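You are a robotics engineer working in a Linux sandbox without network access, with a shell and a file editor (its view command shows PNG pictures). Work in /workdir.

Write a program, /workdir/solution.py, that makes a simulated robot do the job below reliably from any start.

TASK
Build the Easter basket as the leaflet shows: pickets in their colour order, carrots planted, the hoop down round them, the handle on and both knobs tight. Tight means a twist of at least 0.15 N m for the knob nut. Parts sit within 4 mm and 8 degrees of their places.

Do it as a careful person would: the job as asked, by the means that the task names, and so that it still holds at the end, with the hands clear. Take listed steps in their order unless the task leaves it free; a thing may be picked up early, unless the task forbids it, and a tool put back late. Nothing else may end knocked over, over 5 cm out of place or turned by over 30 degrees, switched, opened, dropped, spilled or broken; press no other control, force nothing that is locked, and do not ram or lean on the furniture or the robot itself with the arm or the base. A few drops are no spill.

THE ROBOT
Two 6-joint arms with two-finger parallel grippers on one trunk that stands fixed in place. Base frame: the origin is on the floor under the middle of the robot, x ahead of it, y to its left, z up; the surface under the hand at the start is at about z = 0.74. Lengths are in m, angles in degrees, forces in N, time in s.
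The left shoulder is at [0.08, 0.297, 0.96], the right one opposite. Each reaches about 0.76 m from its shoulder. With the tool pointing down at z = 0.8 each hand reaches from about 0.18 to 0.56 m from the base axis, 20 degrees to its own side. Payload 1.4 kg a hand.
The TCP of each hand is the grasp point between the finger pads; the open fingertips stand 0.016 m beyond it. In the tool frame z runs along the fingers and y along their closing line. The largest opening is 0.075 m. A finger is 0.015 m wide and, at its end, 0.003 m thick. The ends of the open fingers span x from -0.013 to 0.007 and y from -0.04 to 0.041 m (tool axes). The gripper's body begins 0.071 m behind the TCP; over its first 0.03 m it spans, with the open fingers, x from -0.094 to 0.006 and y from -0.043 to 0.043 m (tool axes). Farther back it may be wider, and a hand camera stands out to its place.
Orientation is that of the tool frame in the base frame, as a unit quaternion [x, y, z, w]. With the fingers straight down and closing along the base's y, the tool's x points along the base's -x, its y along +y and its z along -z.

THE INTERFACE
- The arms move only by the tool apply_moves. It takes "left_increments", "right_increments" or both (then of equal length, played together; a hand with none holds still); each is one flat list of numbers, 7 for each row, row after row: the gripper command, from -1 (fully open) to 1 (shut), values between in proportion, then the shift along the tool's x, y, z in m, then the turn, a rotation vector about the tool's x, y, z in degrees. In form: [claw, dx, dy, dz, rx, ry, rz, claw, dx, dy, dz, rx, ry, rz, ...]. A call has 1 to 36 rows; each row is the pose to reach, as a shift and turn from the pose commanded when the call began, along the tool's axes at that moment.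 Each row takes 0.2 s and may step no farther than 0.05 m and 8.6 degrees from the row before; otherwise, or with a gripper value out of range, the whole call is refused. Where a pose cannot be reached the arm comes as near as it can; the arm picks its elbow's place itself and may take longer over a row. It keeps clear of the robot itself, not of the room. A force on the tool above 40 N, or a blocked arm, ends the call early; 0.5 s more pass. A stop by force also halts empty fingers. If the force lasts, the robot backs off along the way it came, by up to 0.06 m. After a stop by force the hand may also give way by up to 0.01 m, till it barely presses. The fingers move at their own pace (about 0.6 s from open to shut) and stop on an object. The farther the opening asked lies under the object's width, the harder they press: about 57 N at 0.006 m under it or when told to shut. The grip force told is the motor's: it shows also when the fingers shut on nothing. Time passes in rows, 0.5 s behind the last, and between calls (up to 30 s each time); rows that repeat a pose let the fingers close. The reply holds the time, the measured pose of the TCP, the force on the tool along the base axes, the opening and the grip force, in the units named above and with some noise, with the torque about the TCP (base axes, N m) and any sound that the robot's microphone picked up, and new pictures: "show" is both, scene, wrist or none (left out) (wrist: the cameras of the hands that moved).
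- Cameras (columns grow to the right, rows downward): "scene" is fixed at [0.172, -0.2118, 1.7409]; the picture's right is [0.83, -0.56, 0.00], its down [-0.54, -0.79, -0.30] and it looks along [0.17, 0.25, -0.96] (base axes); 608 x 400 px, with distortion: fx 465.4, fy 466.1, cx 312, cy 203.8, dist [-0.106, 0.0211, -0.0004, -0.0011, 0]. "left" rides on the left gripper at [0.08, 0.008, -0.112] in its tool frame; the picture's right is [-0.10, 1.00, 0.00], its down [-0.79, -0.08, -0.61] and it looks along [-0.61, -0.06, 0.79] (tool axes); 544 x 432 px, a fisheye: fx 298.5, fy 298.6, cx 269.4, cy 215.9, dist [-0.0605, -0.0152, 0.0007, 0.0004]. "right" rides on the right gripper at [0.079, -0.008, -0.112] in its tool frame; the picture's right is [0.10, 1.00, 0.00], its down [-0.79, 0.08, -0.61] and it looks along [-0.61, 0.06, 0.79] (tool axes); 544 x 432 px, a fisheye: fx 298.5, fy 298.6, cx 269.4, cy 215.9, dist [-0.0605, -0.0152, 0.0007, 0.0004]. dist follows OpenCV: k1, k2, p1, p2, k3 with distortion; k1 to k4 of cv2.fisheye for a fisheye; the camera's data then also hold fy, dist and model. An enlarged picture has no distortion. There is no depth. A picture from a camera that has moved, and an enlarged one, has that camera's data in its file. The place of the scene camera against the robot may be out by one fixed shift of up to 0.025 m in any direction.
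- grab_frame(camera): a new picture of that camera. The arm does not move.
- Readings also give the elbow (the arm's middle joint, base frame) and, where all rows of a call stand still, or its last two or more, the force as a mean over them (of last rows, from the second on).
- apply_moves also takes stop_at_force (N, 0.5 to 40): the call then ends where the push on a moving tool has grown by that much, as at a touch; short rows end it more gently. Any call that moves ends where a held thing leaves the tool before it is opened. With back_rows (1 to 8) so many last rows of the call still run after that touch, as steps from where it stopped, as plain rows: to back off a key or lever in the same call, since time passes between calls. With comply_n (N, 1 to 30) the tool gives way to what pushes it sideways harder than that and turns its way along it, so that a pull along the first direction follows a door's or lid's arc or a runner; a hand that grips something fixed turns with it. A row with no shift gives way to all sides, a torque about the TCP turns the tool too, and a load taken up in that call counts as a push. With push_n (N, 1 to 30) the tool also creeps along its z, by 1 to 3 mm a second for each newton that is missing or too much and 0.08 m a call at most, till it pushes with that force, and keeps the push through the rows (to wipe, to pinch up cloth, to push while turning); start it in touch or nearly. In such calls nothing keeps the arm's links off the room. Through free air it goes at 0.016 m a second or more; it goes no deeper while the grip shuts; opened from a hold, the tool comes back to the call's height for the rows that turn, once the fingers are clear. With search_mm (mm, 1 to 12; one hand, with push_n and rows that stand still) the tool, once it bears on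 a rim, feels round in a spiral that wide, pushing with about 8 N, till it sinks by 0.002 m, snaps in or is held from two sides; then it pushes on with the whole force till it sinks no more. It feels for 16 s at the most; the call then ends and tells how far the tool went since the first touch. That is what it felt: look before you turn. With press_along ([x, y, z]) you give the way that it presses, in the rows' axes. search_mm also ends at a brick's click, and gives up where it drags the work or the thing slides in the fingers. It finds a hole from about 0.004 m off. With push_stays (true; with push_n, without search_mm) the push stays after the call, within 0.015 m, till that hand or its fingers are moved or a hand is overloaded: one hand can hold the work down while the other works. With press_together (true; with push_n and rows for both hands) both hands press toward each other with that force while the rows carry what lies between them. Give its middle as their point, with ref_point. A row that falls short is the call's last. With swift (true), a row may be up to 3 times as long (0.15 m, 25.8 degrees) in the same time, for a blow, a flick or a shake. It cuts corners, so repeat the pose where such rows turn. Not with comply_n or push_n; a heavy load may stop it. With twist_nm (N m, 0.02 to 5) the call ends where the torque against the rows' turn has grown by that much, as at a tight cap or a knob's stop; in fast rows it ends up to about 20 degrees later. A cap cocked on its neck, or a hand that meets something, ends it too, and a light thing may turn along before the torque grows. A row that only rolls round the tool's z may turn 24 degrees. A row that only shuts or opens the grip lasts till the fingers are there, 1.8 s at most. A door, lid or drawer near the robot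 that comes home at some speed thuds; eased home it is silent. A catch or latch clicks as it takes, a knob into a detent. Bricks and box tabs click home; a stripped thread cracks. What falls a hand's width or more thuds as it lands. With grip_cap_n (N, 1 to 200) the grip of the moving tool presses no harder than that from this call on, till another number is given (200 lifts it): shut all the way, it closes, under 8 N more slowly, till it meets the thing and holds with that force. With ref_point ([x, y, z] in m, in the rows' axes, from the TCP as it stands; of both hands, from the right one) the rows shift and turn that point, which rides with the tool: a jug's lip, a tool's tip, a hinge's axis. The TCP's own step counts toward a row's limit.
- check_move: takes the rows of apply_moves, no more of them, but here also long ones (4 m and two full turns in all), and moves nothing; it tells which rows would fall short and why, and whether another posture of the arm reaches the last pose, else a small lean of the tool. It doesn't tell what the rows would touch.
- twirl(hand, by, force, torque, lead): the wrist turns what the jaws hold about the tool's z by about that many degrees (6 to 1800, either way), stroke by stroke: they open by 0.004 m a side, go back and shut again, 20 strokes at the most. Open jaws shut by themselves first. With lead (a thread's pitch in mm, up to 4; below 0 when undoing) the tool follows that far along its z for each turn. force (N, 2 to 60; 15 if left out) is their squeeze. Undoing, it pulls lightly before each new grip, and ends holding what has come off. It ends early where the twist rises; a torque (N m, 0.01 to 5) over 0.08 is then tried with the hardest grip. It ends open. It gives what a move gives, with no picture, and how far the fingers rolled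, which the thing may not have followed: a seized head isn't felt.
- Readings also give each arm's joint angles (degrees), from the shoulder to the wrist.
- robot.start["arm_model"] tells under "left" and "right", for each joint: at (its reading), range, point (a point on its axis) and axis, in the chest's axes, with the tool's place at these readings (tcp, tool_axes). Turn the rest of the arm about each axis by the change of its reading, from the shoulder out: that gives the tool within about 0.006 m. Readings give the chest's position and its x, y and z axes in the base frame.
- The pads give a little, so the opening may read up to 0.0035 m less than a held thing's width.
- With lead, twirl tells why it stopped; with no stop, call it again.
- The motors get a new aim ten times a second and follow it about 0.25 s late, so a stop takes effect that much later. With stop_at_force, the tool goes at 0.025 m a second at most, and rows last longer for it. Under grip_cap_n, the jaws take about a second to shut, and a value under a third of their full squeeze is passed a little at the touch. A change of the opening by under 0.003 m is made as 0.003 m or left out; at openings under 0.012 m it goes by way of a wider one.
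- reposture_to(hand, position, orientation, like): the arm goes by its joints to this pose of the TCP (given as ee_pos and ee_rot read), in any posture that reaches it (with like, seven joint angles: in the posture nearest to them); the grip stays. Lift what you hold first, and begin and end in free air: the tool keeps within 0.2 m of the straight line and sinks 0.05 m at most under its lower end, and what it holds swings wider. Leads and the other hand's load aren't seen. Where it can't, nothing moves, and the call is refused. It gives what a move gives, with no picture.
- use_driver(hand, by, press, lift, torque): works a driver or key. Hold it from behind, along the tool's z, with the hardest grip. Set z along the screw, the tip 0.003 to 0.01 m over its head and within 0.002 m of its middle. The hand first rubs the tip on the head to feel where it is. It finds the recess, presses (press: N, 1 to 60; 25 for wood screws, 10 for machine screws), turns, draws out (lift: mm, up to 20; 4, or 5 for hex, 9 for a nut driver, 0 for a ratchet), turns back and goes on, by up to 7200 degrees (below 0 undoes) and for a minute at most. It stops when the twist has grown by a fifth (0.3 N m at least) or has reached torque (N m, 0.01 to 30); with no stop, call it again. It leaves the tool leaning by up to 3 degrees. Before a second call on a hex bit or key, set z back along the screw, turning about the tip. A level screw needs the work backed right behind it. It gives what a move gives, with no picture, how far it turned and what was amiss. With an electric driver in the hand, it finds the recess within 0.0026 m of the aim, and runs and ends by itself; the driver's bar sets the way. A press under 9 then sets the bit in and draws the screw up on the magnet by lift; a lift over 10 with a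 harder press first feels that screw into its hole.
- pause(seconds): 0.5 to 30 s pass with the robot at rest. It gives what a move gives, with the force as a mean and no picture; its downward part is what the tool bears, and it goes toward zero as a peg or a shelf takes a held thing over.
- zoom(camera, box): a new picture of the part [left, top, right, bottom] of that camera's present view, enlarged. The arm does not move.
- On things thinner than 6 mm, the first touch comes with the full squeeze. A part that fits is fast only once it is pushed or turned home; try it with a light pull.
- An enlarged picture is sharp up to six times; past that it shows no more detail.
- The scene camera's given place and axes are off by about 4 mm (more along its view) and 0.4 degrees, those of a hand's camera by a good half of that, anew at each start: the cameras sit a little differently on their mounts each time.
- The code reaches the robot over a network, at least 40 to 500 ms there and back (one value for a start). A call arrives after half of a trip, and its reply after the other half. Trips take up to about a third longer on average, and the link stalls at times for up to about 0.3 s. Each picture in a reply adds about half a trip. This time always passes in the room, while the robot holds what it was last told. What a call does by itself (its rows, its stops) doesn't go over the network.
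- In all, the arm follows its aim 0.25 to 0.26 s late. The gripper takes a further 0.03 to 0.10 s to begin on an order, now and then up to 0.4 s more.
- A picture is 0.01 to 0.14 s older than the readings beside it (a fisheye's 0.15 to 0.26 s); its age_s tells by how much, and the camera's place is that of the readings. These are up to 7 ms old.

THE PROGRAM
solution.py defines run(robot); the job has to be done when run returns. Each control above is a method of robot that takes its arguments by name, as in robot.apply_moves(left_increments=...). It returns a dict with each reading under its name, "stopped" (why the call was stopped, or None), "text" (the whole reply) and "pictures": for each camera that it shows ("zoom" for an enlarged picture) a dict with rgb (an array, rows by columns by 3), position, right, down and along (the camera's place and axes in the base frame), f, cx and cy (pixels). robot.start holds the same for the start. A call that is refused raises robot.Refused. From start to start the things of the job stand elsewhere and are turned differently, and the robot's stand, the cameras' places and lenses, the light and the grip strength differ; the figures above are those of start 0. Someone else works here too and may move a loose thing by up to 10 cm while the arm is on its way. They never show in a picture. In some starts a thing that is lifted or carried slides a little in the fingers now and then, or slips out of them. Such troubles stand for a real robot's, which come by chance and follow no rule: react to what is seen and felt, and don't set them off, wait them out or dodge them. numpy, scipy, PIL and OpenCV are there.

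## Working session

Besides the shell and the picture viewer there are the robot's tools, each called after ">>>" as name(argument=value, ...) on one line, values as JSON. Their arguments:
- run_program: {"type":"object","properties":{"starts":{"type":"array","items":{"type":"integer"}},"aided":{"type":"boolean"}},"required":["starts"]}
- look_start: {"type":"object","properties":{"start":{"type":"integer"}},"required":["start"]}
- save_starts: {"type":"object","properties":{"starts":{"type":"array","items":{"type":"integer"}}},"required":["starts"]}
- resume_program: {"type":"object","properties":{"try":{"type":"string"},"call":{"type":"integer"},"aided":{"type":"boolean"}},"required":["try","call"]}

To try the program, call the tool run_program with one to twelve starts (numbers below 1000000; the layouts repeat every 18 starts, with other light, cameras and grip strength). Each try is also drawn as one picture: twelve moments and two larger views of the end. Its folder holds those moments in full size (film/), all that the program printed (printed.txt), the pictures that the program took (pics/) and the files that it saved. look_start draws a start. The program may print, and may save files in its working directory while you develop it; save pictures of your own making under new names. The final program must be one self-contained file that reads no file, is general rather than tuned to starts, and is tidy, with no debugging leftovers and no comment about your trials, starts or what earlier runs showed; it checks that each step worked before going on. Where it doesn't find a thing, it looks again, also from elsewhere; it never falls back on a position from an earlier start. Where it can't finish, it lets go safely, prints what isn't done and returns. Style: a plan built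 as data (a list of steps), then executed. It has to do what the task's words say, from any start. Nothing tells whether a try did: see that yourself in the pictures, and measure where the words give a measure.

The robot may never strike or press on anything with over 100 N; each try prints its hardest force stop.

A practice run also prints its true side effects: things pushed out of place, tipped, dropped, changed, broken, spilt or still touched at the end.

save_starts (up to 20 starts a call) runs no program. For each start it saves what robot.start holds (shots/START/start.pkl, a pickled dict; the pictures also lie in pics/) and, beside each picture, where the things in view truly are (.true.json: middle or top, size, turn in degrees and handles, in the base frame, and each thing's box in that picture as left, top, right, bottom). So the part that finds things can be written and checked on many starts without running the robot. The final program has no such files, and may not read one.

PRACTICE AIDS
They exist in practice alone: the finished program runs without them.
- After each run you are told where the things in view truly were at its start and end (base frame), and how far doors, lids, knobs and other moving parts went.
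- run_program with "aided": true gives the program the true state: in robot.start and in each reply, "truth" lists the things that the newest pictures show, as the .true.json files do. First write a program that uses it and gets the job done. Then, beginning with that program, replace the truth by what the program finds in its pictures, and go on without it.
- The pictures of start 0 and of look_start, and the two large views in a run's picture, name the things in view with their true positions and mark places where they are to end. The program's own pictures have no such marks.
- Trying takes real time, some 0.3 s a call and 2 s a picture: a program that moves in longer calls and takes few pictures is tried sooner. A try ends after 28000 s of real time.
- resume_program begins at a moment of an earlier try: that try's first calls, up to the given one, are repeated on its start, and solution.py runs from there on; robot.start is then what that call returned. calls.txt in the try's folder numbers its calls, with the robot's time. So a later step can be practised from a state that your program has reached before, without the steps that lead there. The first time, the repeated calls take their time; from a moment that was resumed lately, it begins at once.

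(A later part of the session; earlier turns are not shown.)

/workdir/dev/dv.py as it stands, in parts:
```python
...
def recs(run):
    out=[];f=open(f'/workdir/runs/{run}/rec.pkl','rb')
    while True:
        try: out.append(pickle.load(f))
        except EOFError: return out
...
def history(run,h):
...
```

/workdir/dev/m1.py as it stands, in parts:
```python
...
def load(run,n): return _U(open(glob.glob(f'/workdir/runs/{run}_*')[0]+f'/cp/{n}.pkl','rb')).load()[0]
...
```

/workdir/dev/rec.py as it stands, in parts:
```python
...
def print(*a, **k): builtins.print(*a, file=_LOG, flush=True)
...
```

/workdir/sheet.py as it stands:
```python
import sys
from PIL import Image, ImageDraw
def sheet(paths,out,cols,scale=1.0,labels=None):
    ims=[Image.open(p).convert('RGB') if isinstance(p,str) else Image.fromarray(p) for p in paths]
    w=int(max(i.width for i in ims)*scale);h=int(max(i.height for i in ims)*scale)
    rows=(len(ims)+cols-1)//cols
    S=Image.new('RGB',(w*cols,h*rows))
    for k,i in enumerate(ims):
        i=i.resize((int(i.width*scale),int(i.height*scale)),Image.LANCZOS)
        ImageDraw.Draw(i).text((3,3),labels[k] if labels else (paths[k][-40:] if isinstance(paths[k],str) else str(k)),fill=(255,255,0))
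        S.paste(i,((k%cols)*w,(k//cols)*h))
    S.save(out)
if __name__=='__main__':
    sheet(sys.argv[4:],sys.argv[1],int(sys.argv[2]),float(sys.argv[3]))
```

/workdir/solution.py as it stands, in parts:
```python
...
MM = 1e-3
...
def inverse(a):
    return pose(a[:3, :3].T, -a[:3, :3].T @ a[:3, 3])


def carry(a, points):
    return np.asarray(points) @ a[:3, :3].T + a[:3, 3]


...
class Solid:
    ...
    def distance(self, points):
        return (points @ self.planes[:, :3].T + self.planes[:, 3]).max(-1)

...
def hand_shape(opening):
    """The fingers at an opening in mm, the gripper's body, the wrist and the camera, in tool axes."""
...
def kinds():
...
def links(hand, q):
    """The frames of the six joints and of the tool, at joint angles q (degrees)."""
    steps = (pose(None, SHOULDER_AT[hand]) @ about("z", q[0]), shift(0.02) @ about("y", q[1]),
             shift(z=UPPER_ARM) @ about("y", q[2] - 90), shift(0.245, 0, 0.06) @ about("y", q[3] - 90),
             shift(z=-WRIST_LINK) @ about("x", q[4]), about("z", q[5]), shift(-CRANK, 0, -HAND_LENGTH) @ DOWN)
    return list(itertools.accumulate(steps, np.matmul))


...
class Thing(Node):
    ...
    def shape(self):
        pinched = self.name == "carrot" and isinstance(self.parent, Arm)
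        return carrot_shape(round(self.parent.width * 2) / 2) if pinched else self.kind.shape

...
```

>>> run_program(starts=[1010,1012,1017,1021,1018,1024])

```text
start 1010: the program ran to its end; ended at 863 s after 471 calls; force stops 0; side effects: none; picture: runs/049_start1010/film.png
truly, at the start (base frame, m): basket base middle [0.41, -0.078, 0.816], turned 100.0 degrees; pink picket middle [0.504, 0.174, 0.791], turned -83.0 degrees; yellow picket middle [0.467, 0.117, 0.791], turned -83.0 degrees; blue picket middle [0.417, 0.163, 0.791], turned -83.0 degrees; lilac picket middle [0.548, 0.18, 0.791], turned -83.0 degrees; lilac picket middle [0.511, 0.123, 0.791], turned -83.0 degrees; blue picket middle [0.461, 0.169, 0.791], turned -83.0 degrees; yellow picket middle [0.423, 0.112, 0.791], turned -83.0 degrees; pink picket middle [0.554, 0.128, 0.791], turned -83.0 degrees; felt carrot middle [0.21, 0.152, 0.798], turned -86.0 degrees; felt carrot middle [0.214, 0.096, 0.798], turned -86.0 degrees; felt carrot middle [0.217, 0.04, 0.798], turned -86.0 degrees; basket hoop middle [0.447, -0.302, 0.747], turned -171.0 degrees; basket handle middle [0.216, -0.133, 0.757], turned 66.0 degrees; knob nut middle [0.537, -0.027, 0.752], turned 85.0 degrees; knob nut middle [0.241, -0.36, 0.752], turned 80.0 degrees
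truly, at the end (base frame, m): basket base middle [0.337, -0.121, 0.816], turned -120.0 degrees; pink picket middle [0.351, -0.182, 0.791], turned 60.0 degrees; yellow picket middle [0.467, 0.117, 0.791], turned -83.0 degrees; blue picket middle [0.379, -0.127, 0.791], turned 60.0 degrees; lilac picket middle [0.395, -0.101, 0.791], turned 60.0 degrees; lilac picket middle [0.511, 0.123, 0.791], turned -83.0 degrees; blue picket middle [0.461, 0.169, 0.791], turned -83.0 degrees; yellow picket middle [0.366, -0.156, 0.791], turned 60.0 degrees; pink picket middle [0.555, 0.128, 0.791], turned -83.0 degrees; felt carrot middle [0.337, -0.121, 0.798], turned 82.0 degrees; felt carrot middle [0.316, -0.155, 0.798], turned 90.0 degrees; felt carrot middle [0.357, -0.086, 0.798], turned 135.0 degrees; basket hoop middle [0.447, -0.302, 0.747], turned -171.0 degrees; basket handle middle [0.216, -0.133, 0.757], turned 66.0 degrees; knob nut middle [0.537, -0.027, 0.752], turned 85.0 degrees; knob nut middle [0.241, -0.36, 0.752], turned 80.0 degrees
fitted 7 calls 471 real 1197 busy 880

start 1012: the program ran to its end; ended at 665 s after 381 calls; force stops 0; side effects: none; picture: runs/049_start1012/film.png
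truly, at the start (base frame, m): basket base middle [0.549, 0.055, 0.816], turned -81.0 degrees; pink picket middle [0.566, 0.301, 0.791], turned -89.0 degrees; yellow picket middle [0.523, 0.248, 0.791], turned -89.0 degrees; blue picket middle [0.478, 0.3, 0.791], turned -89.0 degrees; lilac picket middle [0.61, 0.302, 0.791], turned -89.0 degrees; lilac picket middle [0.567, 0.249, 0.791], turned -89.0 degrees; blue picket middle [0.522, 0.3, 0.791], turned -89.0 degrees; yellow picket middle [0.479, 0.248, 0.791], turned -89.0 degrees; pink picket middle [0.611, 0.25, 0.791], turned -89.0 degrees; felt carrot middle [0.355, 0.264, 0.798], turned -100.0 degrees; felt carrot middle [0.345, 0.209, 0.798], turned -100.0 degrees; felt carrot middle [0.336, 0.153, 0.798], turned -100.0 degrees; basket hoop middle [0.45, -0.167, 0.747], turned 72.0 degrees; basket handle middle [0.421, 0.102, 0.757], turned -91.0 degrees; knob nut middle [0.638, -0.08, 0.752], turned 84.0 degrees; knob nut middle [0.334, 0.047, 0.752], turned 33.0 degrees
truly, at the end (base frame, m): basket base middle [0.426, -0.138, 0.816], turned -90.0 degrees; pink picket middle [0.383, -0.091, 0.791], turned -90.0 degrees; yellow picket middle [0.383, -0.123, 0.791], turned 90.0 degrees; blue picket middle [0.383, -0.153, 0.791], turned -90.0 degrees; lilac picket middle [0.467, -0.091, 0.791], turned -90.0 degrees; lilac picket middle [0.383, -0.185, 0.791], turned 90.0 degrees; blue picket middle [0.467, -0.123, 0.791], turned -90.0 degrees; yellow picket middle [0.469, -0.154, 0.791], turned -90.0 degrees; pink picket middle [0.467, -0.185, 0.791], turned -90.0 degrees; felt carrot middle [0.426, -0.138, 0.798], turned -105.0 degrees; felt carrot middle [0.422, -0.102, 0.798], turned -150.0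 degrees; felt carrot middle [0.426, -0.178, 0.798], turned -31.0 degrees; basket hoop middle [0.426, -0.138, 0.811], turned 90.0 degrees; basket handle middle [0.421, 0.102, 0.757], turned -91.0 degrees; knob nut middle [0.638, -0.08, 0.752], turned 84.0 degrees; knob nut middle [0.334, 0.047, 0.752], turned 33.0 degrees
fitted 11 calls 381 real 1052 busy 736

start 1017: the program ran to its end; ended at 933 s after 482 calls; force stops 0; side effects: none; picture: runs/049_start1017/film.png
truly, at the start (base frame, m): basket base middle [0.551, 0.002, 0.816], turned 164.0 degrees; pink picket middle [0.594, 0.229, 0.791], turned -93.0 degrees; yellow picket middle [0.547, 0.179, 0.791], turned -93.0 degrees; blue picket middle [0.506, 0.233, 0.791], turned -93.0 degrees; lilac picket middle [0.638, 0.227, 0.791], turned -93.0 degrees; lilac picket middle [0.591, 0.177, 0.791], turned -93.0 degrees; blue picket middle [0.55, 0.231, 0.791], turned -93.0 degrees; yellow picket middle [0.503, 0.181, 0.791], turned -93.0 degrees; pink picket middle [0.635, 0.175, 0.791], turned -93.0 degrees; felt carrot middle [0.387, 0.233, 0.798], turned -105.0 degrees; felt carrot middle [0.372, 0.178, 0.798], turned -105.0 degrees; felt carrot middle [0.358, 0.124, 0.798], turned -105.0 degrees; basket hoop middle [0.586, -0.237, 0.747], turned 77.0 degrees; basket handle middle [0.385, -0.017, 0.757], turned -96.0 degrees; knob nut middle [0.412, -0.232, 0.752], turned 147.0 degrees; knob nut middle [0.294, -0.177, 0.752], turned -81.0 degrees
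truly, at the end (base frame, m): basket base middle [0.507, -0.186, 0.816], turned -59.0 degrees; pink picket middle [0.567, -0.205, 0.791], turned -59.0 degrees; yellow picket middle [0.552, -0.178, 0.791], turned -59.0 degrees; blue picket middle [0.479, -0.22, 0.791], turned -59.0 degrees; lilac picket middle [0.52, -0.125, 0.791], turned -59.0 degrees; lilac picket middle [0.493, -0.248, 0.791], turned -59.0 degrees; blue picket middle [0.536, -0.151, 0.791], turned -59.0 degrees; yellow picket middle [0.462, -0.195, 0.791], turned 121.0 degrees; pink picket middle [0.447, -0.168, 0.792], turned -59.0 degrees; felt carrot middle [0.527, -0.221, 0.798], turned -119.0 degrees; felt carrot middle [0.487, -0.152, 0.798], turned -119.0 degrees; felt carrot middle [0.507, -0.187, 0.798], turned -120.0 degrees; basket hoop middle [0.507, -0.187, 0.811], turned 121.0 degrees; basket handle middle [0.506, -0.186, 0.892], turned -60.0 degrees; knob nut middle [0.412, -0.232, 0.752], turned 147.0 degrees; knob nut middle [0.294, -0.177, 0.752], turned -81.0 degrees
fitted 12 calls 482 real 1168 busy 958

start 1021: the program ran to its end; ended at 972 s after 458 calls; force stops 0; side effects: none; picture: runs/049_start1021/film.png
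truly, at the start (base frame, m): basket base middle [0.513, 0.085, 0.816], turned 90.0 degrees; pink picket middle [0.422, 0.348, 0.791], turned -80.0 degrees; yellow picket middle [0.388, 0.289, 0.791], turned -80.0 degrees; blue picket middle [0.336, 0.333, 0.791], turned -80.0 degrees; lilac picket middle [0.466, 0.355, 0.791], turned -80.0 degrees; lilac picket middle [0.431, 0.296, 0.791], turned -80.0 degrees; blue picket middle [0.379, 0.34, 0.791], turned -80.0 degrees; yellow picket middle [0.345, 0.281, 0.791], turned -80.0 degrees; pink picket middle [0.475, 0.304, 0.791], turned -80.0 degrees; felt carrot middle [0.266, 0.338, 0.798], turned -102.0 degrees; felt carrot middle [0.255, 0.283, 0.798], turned -102.0 degrees; felt carrot middle [0.243, 0.228, 0.798], turned -102.0 degrees; basket hoop middle [0.302, -0.022, 0.747], turned 81.0 degrees; basket handle middle [0.191, -0.047, 0.757], turned -83.0 degrees; knob nut middle [0.376, 0.152, 0.752], turned 85.0 degrees; knob nut middle [0.417, -0.166, 0.752], turned -143.0 degrees
truly, at the end (base frame, m): basket base middle [0.312, 0.054, 0.816], turned -45.0 degrees; pink picket middle [0.251, 0.058, 0.791], turned -45.0 degrees; yellow picket middle [0.272, 0.037, 0.791], turned -45.0 degrees; blue picket middle [0.294, 0.014, 0.791], turned 135.0 degrees; lilac picket middle [0.314, -0.009, 0.791], turned 135.0 degrees; lilac picket middle [0.309, 0.116, 0.792], turned -45.0 degrees; blue picket middle [0.331, 0.094, 0.792], turned 135.0 degrees; yellow picket middle [0.353, 0.073, 0.791], turned 135.0 degrees; pink picket middle [0.374, 0.05, 0.791], turned -45.0 degrees; felt carrot middle [0.284, 0.083, 0.798], turned -136.0 degrees; felt carrot middle [0.341, 0.025, 0.798], turned -2.0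 degrees; felt carrot middle [0.313, 0.054, 0.798], turned 29.0 degrees; basket hoop middle [0.313, 0.054, 0.811], turned 135.0 degrees; basket handle middle [0.192, -0.047, 0.749], turned -90.0 degrees; knob nut middle [0.376, 0.152, 0.752], turned 85.0 degrees; knob nut middle [0.417, -0.166, 0.752], turned -143.0 degrees
fitted 12 calls 458 real 1207 busy 947

start 1018: the program ran to its end; ended at 973 s after 411 calls; force stops 0; side effects: none; picture: runs/049_start1018/film.png
truly, at the start (base frame, m): basket base middle [0.545, 0.052, 0.816], turned -57.0 degrees; pink picket middle [0.604, 0.276, 0.791], turned -105.0 degrees; yellow picket middle [0.548, 0.237, 0.791], turned -105.0 degrees; blue picket middle [0.519, 0.299, 0.791], turned -105.0 degrees; lilac picket middle [0.647, 0.264, 0.791], turned -105.0 degrees; lilac picket middle [0.591, 0.226, 0.791], turned -105.0 degrees; blue picket middle [0.562, 0.287, 0.791], turned -105.0 degrees; yellow picket middle [0.506, 0.248, 0.791], turned -105.0 degrees; pink picket middle [0.633, 0.214, 0.791], turned -105.0 degrees; felt carrot middle [0.359, 0.303, 0.798], turned -83.0 degrees; felt carrot middle [0.366, 0.248, 0.798], turned -83.0 degrees; felt carrot middle [0.372, 0.192, 0.798], turned -83.0 degrees; basket hoop middle [0.575, -0.201, 0.747], turned 50.0 degrees; basket handle middle [0.389, -0.004, 0.757], turned 73.0 degrees; knob nut middle [0.307, -0.196, 0.752], turned 85.0 degrees; knob nut middle [0.411, -0.13, 0.752], turned -145.0 degrees
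truly, at the end (base frame, m): basket base middle [0.466, -0.018, 0.816], turned -104.0 degrees; pink picket middle [0.496, -0.073, 0.791], turned 76.0 degrees; yellow picket middle [0.504, -0.043, 0.791], turned 76.0 degrees; blue picket middle [0.423, -0.022, 0.791], turned -104.0 degrees; lilac picket middle [0.519, 0.017, 0.791], turned 75.0 degrees; lilac picket middle [0.413, -0.052, 0.791], turned -104.0 degrees; blue picket middle [0.511, -0.013, 0.791], turned 76.0 degrees; yellow picket middle [0.428, 0.009, 0.791], turned 76.0 degrees; pink picket middle [0.434, 0.039, 0.791], turned 76.0 degrees; felt carrot middle [0.477, 0.017, 0.798], turned -163.0 degrees; felt carrot middle [0.466, -0.017, 0.798], turned -120.0 degrees; felt carrot middle [0.456, -0.056, 0.798], turned 121.0 degrees; basket hoop middle [0.575, -0.201, 0.747], turned 50.0 degrees; basket handle middle [0.389, -0.004, 0.757], turned 73.0 degrees; knob nut middle [0.307, -0.196, 0.752], turned 85.0 degrees; knob nut middle [0.411, -0.13, 0.752], turned -145.0 degrees
fitted 10 calls 411 real 1263 busy 971

start 1024: the program ran to its end; ended at 1634 s after 941 calls; force stops 0; side effects: none; picture: runs/049_start1024/film.png
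truly, at the start (base frame, m): basket base middle [0.563, -0.038, 0.816], turned -68.0 degrees; pink picket middle [0.581, 0.199, 0.791], turned -87.0 degrees; yellow picket middle [0.54, 0.144, 0.791], turned -87.0 degrees; blue picket middle [0.493, 0.194, 0.791], turned -87.0 degrees; lilac picket middle [0.624, 0.201, 0.791], turned -87.0 degrees; lilac picket middle [0.583, 0.147, 0.791], turned -87.0 degrees; blue picket middle [0.537, 0.196, 0.791], turned -87.0 degrees; yellow picket middle [0.496, 0.142, 0.791], turned -87.0 degrees; pink picket middle [0.627, 0.149, 0.791], turned -87.0 degrees; felt carrot middle [0.355, 0.186, 0.798], turned -100.0 degrees; felt carrot middle [0.345, 0.131, 0.798], turned -100.0 degrees; felt carrot middle [0.336, 0.076, 0.798], turned -100.0 degrees; basket hoop middle [0.562, -0.27, 0.747], turned 149.0 degrees; basket handle middle [0.426, 0.103, 0.757], turned -102.0 degrees; knob nut middle [0.35, -0.1, 0.752], turned -29.0 degrees; knob nut middle [0.296, -0.238, 0.752], turned -121.0 degrees
truly, at the end (base frame, m): basket base middle [0.438, -0.143, 0.816], turned 42.0 degrees; pink picket middle [0.431, -0.204, 0.791], turned 42.0 degrees; yellow picket middle [0.42, -0.1, 0.791], turned -138.0 degrees; blue picket middle [0.476, -0.163, 0.791], turned 42.0 degrees; lilac picket middle [0.374, -0.142, 0.791], turned -138.0 degrees; lilac picket middle [0.499, -0.142, 0.791], turned 42.0 degrees; blue picket middle [0.397, -0.121, 0.791], turned -138.0 degrees; yellow picket middle [0.454, -0.183, 0.791], turned 42.0 degrees; pink picket middle [0.443, -0.079, 0.791], turned -138.0 degrees; felt carrot middle [0.438, -0.143, 0.798], turned 72.0 degrees; felt carrot middle [0.408, -0.169, 0.798], turned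 28.0 degrees; felt carrot middle [0.467, -0.116, 0.798], turned 76.0 degrees; basket hoop middle [0.437, -0.143, 0.811], turned -138.0 degrees; basket handle middle [0.438, -0.144, 0.892], turned -138.0 degrees; knob nut middle [0.496, -0.091, 0.894], turned 23.0 degrees; knob nut middle [0.38, -0.195, 0.894], turned -26.0 degrees
fitted 15 calls 941 real 2271 busy 2029
```

```bash
cd /workdir && cat tr.sh lg.sh; for s in 1010 1012 1017 1021 1018 1024; do echo "--- $s"; grep -n "Trying\|LOCATE\|found at\|worst" runs/049_start$s/log.txt | cut -c1-170; done
```

```text
#!/bin/sh
# tr.sh NNN... : the outline of runs
for d in /workdir/runs/$1_start${2:-*}; do echo "$(basename $d): $(python3 - $d <<'PY'
import sys,re
out=[];n=0
for l in open(sys.argv[1]+'/log.txt'):
    m=re.search(r'\[(\d+)\]',l[:12]); n=int(m[1]) if m else n
    if l.startswith('== TAKE'): w=l.split(); out.append(w[2][0]+':'+w[3][:4]+('*' if 'rough' in l else ''))
    elif 'BLOCKED' in l:
        k=l.split()[1]
        if k!='1': out.pop()
        out.append('b'+k)
    elif l.startswith('== LOWER') and ' base [' not in l: out.append('>stop')
    elif l.startswith('== TIGHTEN'): out.append('T'+l.split()[2][0])
    elif l.startswith('== NUDGE'): out.append('N%.0f'%float(l.split()[-1]))
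    elif l.startswith('== LOCATE'): out.append('LOC')
    elif l.startswith('Trying'): out.append('!!%d(%s)'%(n,l[14:80].strip()))
    elif l.startswith('FITTED'): out.append('+')
print(' '.join(out).replace(' +','+'), '| calls', n)
PY
)"; done
#!/bin/sh
# lg.sh RUN START FROM TO [see]: the log between these calls
awk -v a=$3 -v b=$4 '{ if (match(substr($0,1,10), /\[[0-9]+\]/)) n=substr($0,RSTART+1,RLENGTH-2)+0; if (n>=a && n<=b) print }' /workdir/runs/$1_start$2/log.txt | if [ -z "$5" ]; then grep -v " see "; else grep -v "rack share"; fi | sed 's/  */ /g; s/ M \[[^]]*\]//; s/\[ /[/g; s/ \]/]/g' | cut -c1-140
--- 1010
315:   worst [0.2 0.8 0.2 3.4 0.6] carrots [] 
362:Trying again: the carrot stops short of its seat.
452:Trying again: the carrot stops short of its seat.
508:   worst [0.4 0.6 0.6 3.3 0.2] carrots [np.float64(0.4), np.float64(2.4)] 
576:Trying again: the carrot is not where it was.
577:== LOCATE carrot [ 0.329 -0.165  0.799]
591:   found at [ 0.328 -0.166  0.798] lean 8
665:   worst [0.4 0.7 0.9 3.9 0.7] carrots [np.float64(1.9), np.float64(2.9)] 
768:Trying again: the carrot does not go down.
815:Trying again: the carrot stops short of its seat.
906:   worst [0.4 0.8 0.8 3.9 0.7] carrots [np.float64(1.6), np.float64(2.0), np.float64(2.2)] 
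911:Trying again: the right arm stopped: it fell short.
915:Trying again: the right arm stopped: it fell short.
918:Trying again: the right arm stopped: it fell short.
921:Trying again: the right arm stopped: it fell short.
924:Trying again: the right arm stopped: it fell short.
--- 1012
312:   worst [0.4 0.8 0.4 3.4 0.4] carrots [] 
436:   worst [0.6 0.7 0.8 3.3 0.8] carrots [np.float64(1.5), np.float64(1.5)] 
487:   worst [0.7 0.7 0.8 3.3 0.8] carrots [np.float64(1.4), np.float64(1.5), np.float64(1.3)] 
757:   worst [0.8 0.6 0.8 3.7 0.9] carrots [np.float64(0.7), np.float64(1.7), np.float64(1.1)] [ 5.5  0.1  0.3  2.4 -3.9  0.3  0.3 -5. ]
790:   worst [1.  0.6 0.9 3.8 0.8] carrots [np.float64(1.0), np.float64(1.9), np.float64(1.4)] [ 5.9  0.   0.7  2.1 -3.4  0.5  0.6 -5. ]
882:   worst [1.8 0.9 1.  3.9 3.7] carrots [np.float64(1.2), np.float64(2.0), np.float64(1.5)] 
947:Trying again: the carrot is not where it was.
948:== LOCATE carrot [ 0.417 -0.101  0.797]
959:   found at [ 0.417 -0.104  0.798] lean 7
961:Trying again: no way to bring the carrot.
963:Trying again: no way to bring the carrot.
965:Trying again: no way to bring the carrot.
967:Trying again: no way to bring the carrot.
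--- 1017
378:   worst [0.1 0.7 0.3 3.5 0.5] carrots [] 
513:   worst [0.4 0.6 0.7 2.8 0.6] carrots [np.float64(2.8), np.float64(2.8)] 
575:   worst [0.4 0.6 0.7 2.9 0.7] carrots [np.float64(2.9), np.float64(2.9), np.float64(1.4)] 
893:   worst [0.8 0.6 0.8 2.6 1. ] carrots [np.float64(2.5), np.float64(2.5), np.float64(1.4)] [ 1.5 -1.3  1.1  5.5  0.2  0.9  0.9 -1.4]
929:   worst [0.8 0.5 1.2 2.8 1.3] carrots [np.float64(1.3), np.float64(2.4), np.float64(1.5)] [ 1.2 -1.2  1.2  5.8  0.3  1.2  1.1 -1.4]
1051:   worst [0.7 0.4 1.2 2.6 1.2] carrots [np.float64(1.5), np.float64(2.3), np.float64(1.8)] 
1126:   worst [0.7 0.4 1.5 4.4 1.2] carrots [np.float64(1.0), np.float64(1.0), np.float64(2.4)] 
1178:Trying again: the handle is not where it was.
1179:== LOCATE handle [ 0.498 -0.195  0.892]
1189:   found at [ 0.497 -0.196  0.892] lean 1
1200:Trying again: the handle is not where it was.
1201:== LOCATE handle [ 0.497 -0.196  0.892]
1245:   found at [ 0.497 -0.195  0.892] lean 1
1263:Trying again: the handle is not where it was.
1264:== LOCATE handle [ 0.497 -0.195  0.893]
1309:   found at [ 0.497 -0.195  0.892] lean 1
1327:Trying again: the handle is not where it was.
1328:== LOCATE handle [ 0.497 -0.195  0.892]
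1373:   found at [ 0.497 -0.195  0.892] lean 1
1384:Trying again: the handle is not where it was.
--- 1021
361:   worst [0.8 0.3 0.6 3.2 0.5] carrots [] 
486:   worst [0.9 0.4 0.3 3.3 0.8] carrots [np.float64(1.7), np.float64(2.2)] 
602:   worst [0.9 0.5 0.3 3.3 0.7] carrots [np.float64(1.3), np.float64(1.7), np.float64(1.4)] 
823:   worst [0.9 0.5 0.6 3.4 1. ] carrots [np.float64(2.0), np.float64(0.8), np.float64(2.4)] [1.  5.  4.4 0.4 5.6 5.  0.4 0.1]
842:   worst [0.9 0.5 0.6 3.4 1.1] carrots [np.float64(2.3), np.float64(1.1), np.float64(2.9)] [ 1.5  4.6  4.1  0.6  5.9  5.3  0.7 -0.1]
1027:   worst [0.8 0.6 0.6 3.2 0.8] carrots [np.float64(1.8), np.float64(1.2), np.float64(1.6)] 
1107:   worst [0.5 0.8 0.8 3.9 0.9] carrots [np.float64(1.4), np.float64(1.4), np.float64(1.9)] 
1122:Trying again: the fingers missed the handle.
1129:Trying again: the handle is not where it was.
1130:== LOCATE handle [ 0.181 -0.051  0.757]
1150:   found at [ 0.183 -0.051  0.749] lean 90
1152:Trying again: no way to bring the handle.
1154:Trying again: no way to bring the handle.
1156:Trying again: no way to bring the handle.
--- 1018
348:   worst [0.2 0.6 0.4 3.6 0.4] carrots [] 
460:   worst [1.1 0.6 0.4 1.5 0.7] carrots [np.float64(1.2), np.float64(1.5)] 
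521:   worst [1.1 0.6 0.5 2.  0.8] carrots [np.float64(2.0), np.float64(1.5), np.float64(1.6)] 
587:   worst [1.  0.7 0.9 3.8 0.3] carrots [np.float64(1.8), np.float64(1.9), np.float64(1.5)] 
902:   worst [1.2 0.6 0.8 3.8 1.2] carrots [np.float64(1.9), np.float64(1.7), np.float64(1.6)] [ 1.3 -3.3  5.9 -5.3 -5.2  0.7 -0.1  0.9]
979:Trying again: the carrot is not where it was.
980:== LOCATE carrot [0.48  0.006 0.797]
990:   found at [0.478 0.008 0.797] lean 5
992:Trying again: no way to bring the carrot.
994:Trying again: no way to bring the carrot.
996:Trying again: no way to bring the carrot.
998:Trying again: no way to bring the carrot.
--- 1024
433:   worst [0.1 0.6 0.3 3.  0.3] carrots [] 
553:   worst [0.2 0.5 0.4 3.2 0.5] carrots [np.float64(3.0), np.float64(1.9)] 
614:   worst [0.4 0.3 0.5 3.4 0.6] carrots [np.float64(2.8), np.float64(1.5), np.float64(1.4)] 
696:   worst [0.8 0.2 0.8 3.9 0.6] carrots [np.float64(2.6), np.float64(3.9), np.float64(3.9)] 
1062:   worst [1.1 0.7 0.9 4.6 0.9] carrots [np.float64(1.8), np.float64(2.2), np.float64(2.6)] [-3.6 -4.5 -2.7  0.4  0.2  5.5 -2.6  5.8]
1082:   worst [1.4 0.6 0.9 4.5 1.4] carrots [np.float64(1.8), np.float64(1.9), np.float64(2.5)] [ 8.2 -4.4 -2.2  0.1  0.3  6.1 -3.   6.3]
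1220:   worst [1.4 0.6 1.5 3.6 0.8] carrots [np.float64(2.6), np.float64(2.6), np.float64(2.9)] 
1296:   worst [1.  1.1 1.  4.2 0.6] carrots [np.float64(2.2), np.float64(2.5), np.float64(3.3)] 
1374:   worst [1.1 1.2 0.9 4.  1. ] carrots [np.float64(3.0), np.float64(2.1), np.float64(3.5)] 
1874:   worst [0.8 1.1 1.5 3.8 1. ] carrots [np.float64(0.6), np.float64(0.2), np.float64(2.5)] 
```

```bash
cd /workdir && ./tr.sh 049; sed -n '318,365p' runs/049_start1010/log.txt | grep -v "rack share" | sed 's/  */ /g; s/ M \[[^]]*\]//; s/\[ /[/g; s/ \]/]/g' | cut -c1-140; sed -n '905,926p' runs/049_start1010/log.txt | cut -c1-150
```

```text
049_start1010: l:lila b3+ l:blue+ l:yell+ l:pink b2+ r:carr !!143(the carrot stops short of its seat.) b1+ r:carr !!183(the carrot stops short of its seat.)+ r:base >stop !!224(the carrot is not where it was.) LOC r:carr b2+ r:carr >stop b20 !!319(the carrot does not go down.) >stop b4 !!346(the carrot stops short of its seat.) >stop r:carr b3+ r:base !!455(the right arm stopped: it fell short.) r:base !!461(the right arm stopped: it fell short.) l:lila !!461(the right arm stopped: it fell short.) l:lila !!461(the right arm stopped: it fell short.) l:lila !!461(the right arm stopped: it fell short.) | calls 461
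049_start1012: l:base >stop l:lila+ l:blue+ l:yell+ l:pink+ l:carr+ l:carr+ l:carr+ l:pink*+ l:yell+ l:blue b1+ l:lila* >stop l:lila b1+ N6 l:hoop+ l:base >stop !!376(the carrot is not where it was.) LOC !!379(no way to bring the carrot.) !!379(no way to bring the carrot.) !!379(no way to bring the carrot.) !!379(no way to bring the carrot.) | calls 381
049_start1017: l:base >stop l:lila*+ l:blue+ l:yell b1+ l:pink* >stop l:pink+ l:carr+ l:carr+ l:carr+ l:pink* >stop l:pink+ l:yell+ l:blue b1+ l:lila* >stop l:lila b1+ N6 r:hoop+ r:base >stop r:hand !!454(the handle is not where it was.) LOC r:hand !!458(the handle is not where it was.) LOC r:hand !!465(the handle is not where it was.) LOC r:hand !!474(the handle is not where it was.) LOC r:hand !!481(the handle is not where it was.) | calls 482
049_start1018: l:base >stop l:lila*+ l:blue+ l:yell b1+ l:pink* >stop l:pink+ l:carr+ l:carr+ l:carr b1+ l:base >stop l:pink* >stop l:pink b2+ l:yell b1+ l:blue+ l:lila* >stop l:lila+ l:base >stop !!408(the carrot is not where it was.) LOC !!409(no way to bring the carrot.) !!409(no way to bring the carrot.) !!409(no way to bring the carrot.) !!409(no way to bring the carrot.) | calls 411
049_start1021: l:base >stop l:pink b2+ l:yell+ l:blue+ l:lila+ l:carr+ l:carr+ r:carr b9+ l:lila+ l:blue b1+ l:yell+ l:pink+ N5 N4 N6 N5 l:hoop b1+ l:base >stop l:hand* !!451(the fingers missed the handle.) l:hand* !!453(the handle is not where it was.) LOC !!458(no way to bring the handle.) !!458(no way to bring the handle.) !!458(no way to bring the handle.) | calls 458
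049_start1024: r:base >stop l:lila* b1 r:lila+ l:blue+ l:yell b1+ l:pink* >stop l:pink+ r:carr+ r:carr+ r:carr+ r:base >stop l:lila*+ l:blue b1+ l:yell b1+ l:pink* >stop b1 l:pink b3+ N8 N6 N6 r:hoop+ r:base >stop r:hand+ r:knob Tr+ r:knob b1 Tr+ | calls 941
[120] t205 l travel [0.25 0.45 1.] err [-1.3 -0.9 0. 0. -0.3 0.2] F [2.5 1.9 0.7] w 19.2 0.1
[121] t212 r travel [0.227 0.036 0.879] err [0.5 0.5 1.4 -0. 0.5 -0.1] F [-0.6 -1.8 0.7] w 31.6 0.0
 [122] see r carrot share 0.91/0.93 n 82 moved [-0.1 -0.7 -0.2 -1.3 0.2 -0.]
 [122] see r base share 0.98/0.98 n 69 moved [-0.7 0.9 0.6 0.1 0.2 -0.1]
 [122] see r handle share 0.92/0.92 n 179 moved [-0.1 0.1 0.9 0. 0.2 0.1]
 [122] see r knob nut share 1.00/1.00 n 72 moved [0.1 0. 0.7 -0.1 -0. -0.]
[123] t215 r glide z102.3 err [-1.3 -0.1 1. 0.1 0.2 0.1] F [-0.8 0.4 0.8] w 31.6 0.1
 [124] see r carrot share 0.78/0.86 n 85 moved [-0.2 -0.1 0. -0.1 0.3 -0.]
 [124] see r carrot share 0.77/0.86 n 86 moved [-0.3 -0.1 -0.1 -0.1 0.4 -0.5]
[125] t217 r glide z84.3 err [-0.8 -0.4 -0. -0. 0.1 -0.1] F [0.1 0.1 1.7] w 31.6 0.0
 [126] see r carrot share 0.83/0.87 n 86 moved [-0.2 -0.2 -0.1 -0.1 0.2 0.]
 [126] see r carrot share 0.82/0.86 n 85 moved [-0.2 -0.2 -0.4 -0.3 0.3 -1.1]
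[127] t218 r glide z84.3 err [-1.9 -1.6 -0.4 0.6 -0. 0.] F [0. 1.1 -0.3] w 31.6 0.1
[128] t219 r grip 10 F [-1.8 -2.8 1.] w 13.0 19.6
[129] t222 r glide z110.7 err [-0.3 0.5 1.3 -0.1 0. -0.1] F [1.5 2.1 -1.5] w 13.0 19.8
 [130] see r carrot share 0.85/0.99 n 66 moved [-0.3 2.8 0.1 1.8 0.1 0.1]
 [130] see r carrot share 0.85/0.99 n 69 moved [-0.6 2.8 1. 1.9 -0.1 1.1]
== LOWER right carrot base [0.426 -0.122 0.747]
[132] t232 r travel [0.426 -0.122 0.852] err [-2.9 2.6 -0.1 -0.3 0.2 0.3] F [0.1 0.4 1.9] w 13.0 19.1
 [133] see r base share 0.95/0.96 n 220 moved [1. -0. -0.6 0.2 -0.4 0.2]
 [133] see r carrot share 0.97/0.97 n 67 moved [0.1 -0.6 -0.5 -0.2 0.2 0.]
 [133] see r hoop share 0.99/0.99 n 70 moved [0.1 -0.7 0.8 -0.1 -0.1 -0.1]
 [133] see r handle share 0.96/0.96 n 168 moved [-0.2 0.2 0.4 -0. 0.1 -0.1]
 [133] see r knob nut share 1.00/1.00 n 84 moved [-0.1 -0.2 -0.9 -0.1 0.1 -0.]
[134] t233 r glide z110.2 err [-0.8 -1.5 -1.2 -0. 0.2 -0.4] F [-0.2 -0.1 0.5] w 13.0 19.1
 [135] see r base share 0.95/0.95 n 78 moved [0.4 0.6 0.9 0. -0.3 0.1]
 [135] see r carrot share 0.96/1.00 n 50 moved [-1.8 0. 5.5 -0.2 2. 0.]
[136] t235 r glide z81.6 err [-0.9 -1.4 3.3 -0.2 0.6 -0.] F [1.9 0.3 4.1] w 13.0 19.2
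[137] t237 r glide z74.6 err [-1.2 -1.4 9.4 -0.1 0.4 0.2] F [1.6 0.3 8.6] w 13.0 19.1
 [138] see r base share 0.95/0.95 n 43 moved [0.7 0.9 0. -0. -0.2 0.1]
 [138] see r carrot share 0.95/0.96 n 59 moved [0.5 -0.2 -2.5 -0.1 -2. -0.]
[139] t239 r glide z74.0 err [-1.1 -2.1 10.3 0.2 0.2 0.1] F [0.2 -1. 6.] w 13.0 18.9
 [140] see r base share 0.93/0.94 n 40 moved [0.5 0.1 0.2 0.1 -0.2 -0.]
 [140] see r carrot share 0.96/0.97 n 57 moved [0.7 0. -2. 0.1 -1.4 -0.]
[141] t241 r glide z72.4 err [-1. -2.3 11.8 0.3 0.1 0.2] F [-1.4 -1. 5.9] w 13.0 19.2
 [142] see r base share 0.96/0.96 n 40 moved [0.2 -0. 0.2 0. -0.2 -0.]
 [142] see r carrot share 0.96/0.96 n 58 moved [0.9 0.1 -2.1 0.1 -1.1 -0.]
[143] t244 r glide z106.8 err [0.8 -0.9 0.3 0.2 -0.1 0.] F [2.8 0.9 -1.7] w 13.0 18.9
Trying again: the carrot stops short of its seat.
CHECKPOINT 143 fitted 4 real 317
== LOWER right carrot base [0.427 -0.121 0.747]
[144] t246 r travel [0.428 -0.119 0.847] err [-1.4 1.3 0. -0.4 -0.2 -0.4] F [-2.2 -1.7 -1.1] w 13.0 19.7
   [450] see l carrot share 0.99/0.99 n 31 moved [ 0.1 -0.1 -0.1  1.2 -0.1 -0. ]
   worst [0.4 0.8 0.8 3.9 0.7] carrots [np.float64(1.6), np.float64(2.0), np.float64(2.2)] 
CHECKPOINT 450 fitted 7 real 1107
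== TAKE right base tilt 0 [ 0.348 -0.124  0.741]
[451] t818 l travel [0.25 0.45 1.  ] err [ 0.6 -0.8 -0.9  0.   0.2  0.5] F [2.6 1.  0.7] M [-0.01 -0.07 -0.05] w 75.0 0.0
[455] t823 r grip 24  F [-0.7  0.2  0.7] M [0.02 0.03 0.  ] w 24.5 0.0
Trying again: the right arm stopped: it fell short.
CHECKPOINT 457 fitted 7 real 1128
== TAKE right base tilt 0 [ 0.348 -0.124  0.741]
[461] t834 r grip 24  F [0.2 0.1 0.5] M [ 0.    0.02 -0.01] w 24.5 0.0
Trying again: the right arm stopped: it fell short.
CHECKPOINT 463 fitted 7 real 1144
== TAKE left lilac picket tilt 15 [0.523 0.119 0.746]
Trying again: the right arm stopped: it fell short.
CHECKPOINT 465 fitted 7 real 1162
== TAKE left lilac picket tilt 20 [0.523 0.119 0.746]
Trying again: the right arm stopped: it fell short.
CHECKPOINT 467 fitted 7 real 1176
== TAKE left lilac picket tilt 25 [0.523 0.119 0.746]
Trying again: the right arm stopped: it fell short.
```

```bash
cd /workdir && cat > dev/txt.py <<'EOF'
import pickle,sys
f=open(f'/workdir/runs/{sys.argv[1]}/rec.pkl','rb'); n=0; a,b=int(sys.argv[2]),int(sys.argv[3])
while n<=b:
    try: m,kw,r=pickle.load(f)
    except EOFError: break
    if n>=a and m not in('zoom','grab_frame'):
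        h='right' if 'right_increments' in kw or kw.get('hand')=='right' else 'left'
        odd=[l for l in r['text'].split('\n') if 'reach' in l or 'stop' in l or 'sound' in l or 'heard' in l]
        print(n,m[:5],h,len(kw.get(h+'_increments',[]))//7,r[h+'_ee_pos'],r[h+'_joint angles'],*[o[-170:] for o in odd])
    n+=1
EOF
python3 dev/txt.py 049_start1010 451 466; python3 sheet.py v/a.png 4 0.55 runs/049_start1010/ov/{130,133,135,138}.jpg runs/049_start1010/ov/{142,145,147,149}.jpg
```

```text
451 apply left 22 [0.238, 0.4462, 0.9966] [-37.0, 2.7, 0.0, 98.6, 81.3, 91.6, -6.8]
452 apply right 36 [0.2981, -0.1035, 0.8261] [67.7, 37.7, 0.0, 116.3, 57.1, 162.1, 112.0] right hand out of reach, approached as far as the arm can: row 1 (row 1: the arm would meet the robot's body; short by 0.011 m and 1.0 degrees)
453 repos right 0 [0.2979, -0.1033, 0.8259] [67.7, 37.7, 0.0, 116.3, 57.1, 162.1, 112.0]
454 apply right 1 [0.2979, -0.1033, 0.8259] [67.7, 37.7, 0.0, 116.3, 57.1, 162.1, 112.0]
455 apply right 1 [0.2979, -0.1033, 0.8259] [67.7, 37.7, 0.0, 116.3, 57.1, 162.1, 112.0]
456 apply right 12 [0.297, -0.1031, 0.826] [67.9, 37.8, 0.0, 116.2, 57.3, 162.0, 111.9] right hand out of reach, approached as far as the arm can: row 1 (row 1: the arm would meet the robot's body; short by 0.005 m and 2.0 degrees)
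457 repos right 0 [0.2975, -0.1033, 0.8262] [67.8, 37.7, 0.0, 116.3, 57.2, 162.1, 111.8]
458 apply right 36 [0.2975, -0.1032, 0.8262] [67.8, 37.7, 0.0, 116.2, 57.2, 162.1, 111.8] right hand out of reach, approached as far as the arm can: row 1 (row 1: the arm would meet the robot's body; short by 0.013 m and 2.0 degrees)
459 repos right 0 [0.2975, -0.1032, 0.8262] [67.8, 37.7, 0.0, 116.2, 57.2, 162.1, 111.8]
460 apply right 1 [0.2975, -0.1032, 0.8262] [67.8, 37.7, 0.0, 116.2, 57.2, 162.1, 111.8]
461 apply right 1 [0.2975, -0.1032, 0.8262] [67.8, 37.7, 0.0, 116.2, 57.2, 162.1, 111.8]
462 apply right 12 [0.2971, -0.1031, 0.8261] [67.9, 37.8, 0.0, 116.2, 57.3, 162.0, 111.9] right hand out of reach, approached as far as the arm can: row 1 (row 1: the arm would meet the robot's body; short by 0.005 m and 2.0 degrees)
463 repos right 0 [0.2973, -0.1031, 0.8261] [67.9, 37.7, 0.0, 116.2, 57.2, 162.1, 111.8]
464 apply right 36 [0.2974, -0.1032, 0.8262] [67.8, 37.7, 0.0, 116.2, 57.2, 162.1, 111.8] right hand out of reach, approached as far as the arm can: row 1 (row 1: the arm would meet the robot's body; short by 0.013 m and 2.0 degrees)
465 repos right 0 [0.2974, -0.1032, 0.8261] [67.8, 37.8, 0.0, 116.2, 57.2, 162.0, 111.8]
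466 apply right 36 [0.2975, -0.1032, 0.8262] [67.8, 37.7, 0.0, 116.2, 57.2, 162.0, 111.8] right hand out of reach, approached as far as the arm can: row 1 (row 1: the arm would meet the robot's body; short by 0.013 m and 2.0 degrees)Traceback (most recent call last):
  File "/workdir/sheet.py", line 14, in <module>
    sheet(sys.argv[4:],sys.argv[1],int(sys.argv[2]),float(sys.argv[3]))
    ~~~~~^^^^^^^^^^^^^^^^^^^^^^^^^^^^^^^^^^^^^^^^^^^^^^^^^^^^^^^^^^^^^^
  File "/workdir/sheet.py", line 4, in sheet
    ims=[Image.open(p).convert('RGB') if isinstance(p,str) else Image.fromarray(p) for p in paths]
         ~~~~~~~~~~^^^
    fp = builtins.open(filename, "rb")
FileNotFoundError: [Errno 2] No such file or directory: 'runs/049_start1010/ov/147.jpg'
```

View /workdir/v/a.png

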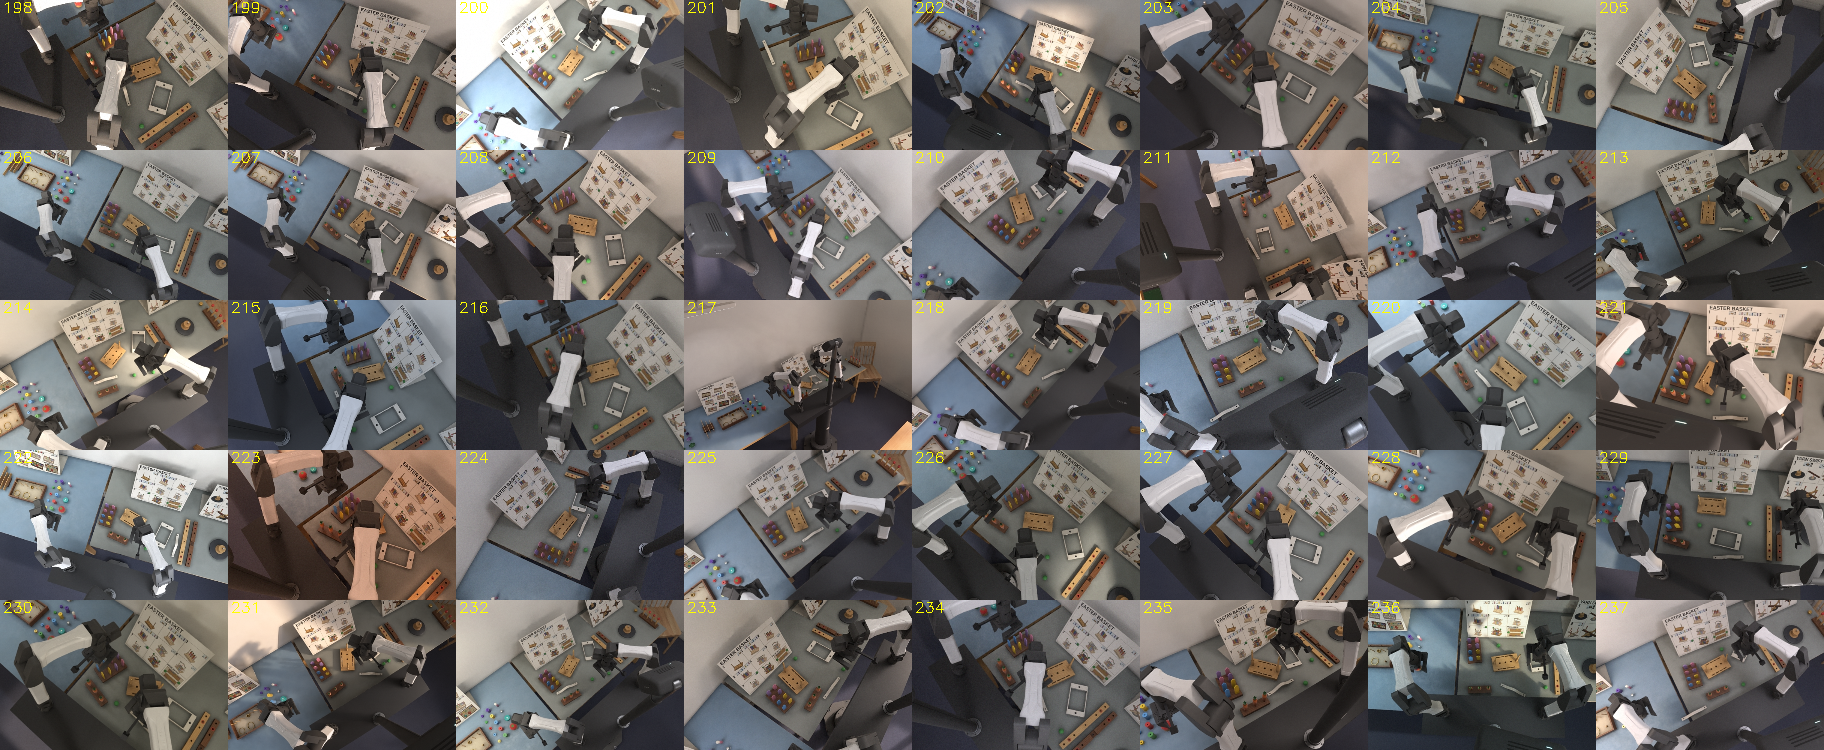

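```bash
cd /workdir && cat > /tmp/g.py <<'EOF'
import sys; sys.path.insert(0,'dev')
from dv import *
R=recs('049_start1010')
for n in range(440,453):
    m,kw,r=R[n]
    if 'right_increments' in kw: print(n,len(kw['right_increments'])//7,r['right_ee_pos'],r['right_joint angles'])
H=history('049_start1010','right')
h=[x for x in H if x['n']<452][-1]; q=h['q']; print(q,h['c'])
K=kinds(); T=K['trunk'].shape.skin
for name,qq in (('is',q),('aim',h['c']),('row1',[x for x in H if x['n']==452][0]['path'][0])):
    L=links('right',qq); print(name,qq.round(1),[f[:3,3].round(3) for f in L[2:]])
    for s in hand_shape(75).solids[-5:]:
        P=carry(inverse(L[-1]),T); print('  solid %.0f'%(s.distance(P).min()/MM),end='')
    print(' wrist',[round(np.linalg.norm(T-f[:3,3],axis=1).min()/MM) for f in L[3:5]])
EOF
python3 /tmp/g.py; ls runs/049_start1010/ov | tr '\n' ' ' | cut -c1-420; ls runs/013_start0; sed -n '/def run/,$p' runs/013_start0/solution.py
```

```text
440 36 [0.2981, -0.1033, 0.8259] [67.7, 37.8, 0.0, 116.3, 57.2, 162.1, 112.1]
442 36 [0.2981, -0.1033, 0.8259] [67.7, 37.8, 0.0, 116.3, 57.2, 162.1, 112.1]
444 36 [0.2981, -0.1033, 0.8259] [67.7, 37.7, 0.0, 116.3, 57.2, 162.1, 112.1]
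446 36 [0.2981, -0.1034, 0.826] [67.7, 37.7, 0.0, 116.3, 57.1, 162.1, 112.1]
452 36 [0.2981, -0.1035, 0.8261] [67.7, 37.7, 0.0, 116.3, 57.1, 162.1, 112.0]
[  67.7295   37.733   116.2652   57.151   -72.029  -112.098 ] [   63.6818    62.0667 -6126.505    203.2661   -27.3108   159.3888]
is [  67.7   37.7  116.3   57.2  -72.  -112.1] [array([ 0.129, -0.132,  1.169]), array([0.19 , 0.017, 0.975]), array([ 0.175, -0.018,  0.912]), array([ 0.175, -0.018,  0.912]), array([ 0.298, -0.103,  0.826])]
  solid 24  solid 14  solid -11  solid -3  solid 26 wrist [91, 27]
aim [   63.7    62.1 -6126.5   203.3   -27.3   159.4] [array([ 0.172, -0.073,  1.084]), array([0.247, 0.078, 1.272]), array([0.215, 0.013, 1.257]), array([0.215, 0.013, 1.257]), array([ 0.238, -0.144,  1.19 ])]
  solid 102  solid 120  solid 123  solid 151  solid 139 wrist [215, 165]
row1 [   63.7    61.9 -6149.6   203.7   -27.4   158.7] [array([ 0.172, -0.073,  1.084]), array([ 0.208, -0.001,  1.323]), array([ 0.18 , -0.056,  1.282]), array([ 0.18 , -0.056,  1.282]), array([ 0.22, -0.18,  1.17])]
  solid 96  solid 112  solid 110  solid 143  solid 131 wrist [192, 156]
002.jpg 003.jpg 004.jpg 006.jpg 008.jpg 010.jpg 013.jpg 015.jpg 017.jpg 020.jpg 022.jpg 024.jpg 026.jpg 029.jpg 031.jpg 033.jpg 036.jpg 042.jpg 043.jpg 049.jpg 052.jpg 054.jpg 056.jpg 059.jpg 061.jpg 063.jpg 066.jpg 071.jpg 073.jpg 075.jpg 077.jpg 079.jpg 082.jpg 084.jpg 086.jpg 092.jpg 094.jpg 096.jpg 098.jpg 101.jpg 103.jpg 105.jpg 108.jpg 116.jpg 118.jpg 119.jpg 122.jpg 124.jpg 126.jpg 130.jpg 133.jpg 135.jpg 138.
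calls.txt
film
film.png
log.txt
pics
printed.txt
probe.pkl
solution.py
def run(robot):
    cell = Cell(robot); h = cell.hands['right']; cell.hands['left'].cell.things = []
    L = cell.hands['left']; L.follow([joints_for('left', blend(L.pose(), PARK['left'], k / 6)) for k in range(1, 7)])
    out = []; rng = np.random.default_rng(0)
    while len(out) < 330:
        y, z, yaw, tilt = rng.uniform(-.42, .12), rng.choice((.755, .78, .83, .88, .95)), rng.uniform(-100, 120), rng.choice((-30, -15, 0, 0, 10, 20, 40))
        xs = np.arange(.36, .1, -.01); T = np.array([shift(x, y, z) @ grasp_frame(yaw, tilt) for x in xs]); ok = slack_of('right', T) > 0
        if not ok[:8].all(): continue
        n = len(xs) if ok.all() else ok.argmin()
        rows = []
        for P in (shift(z=.97 - z) @ T[0] if z < .9 else T[0], T[0], T[n - 1]):
            g = gap(h.aim, P); rows += [-.2, *g[:3], *g[3:] / DEG]
        r = robot.check_move(right_increments=[float(v) for v in rows])
        out.append((y, z, yaw, tilt, xs[n - 1], r['text']))
    pickle.dump(out, open('probe.pkl', 'wb'))
```

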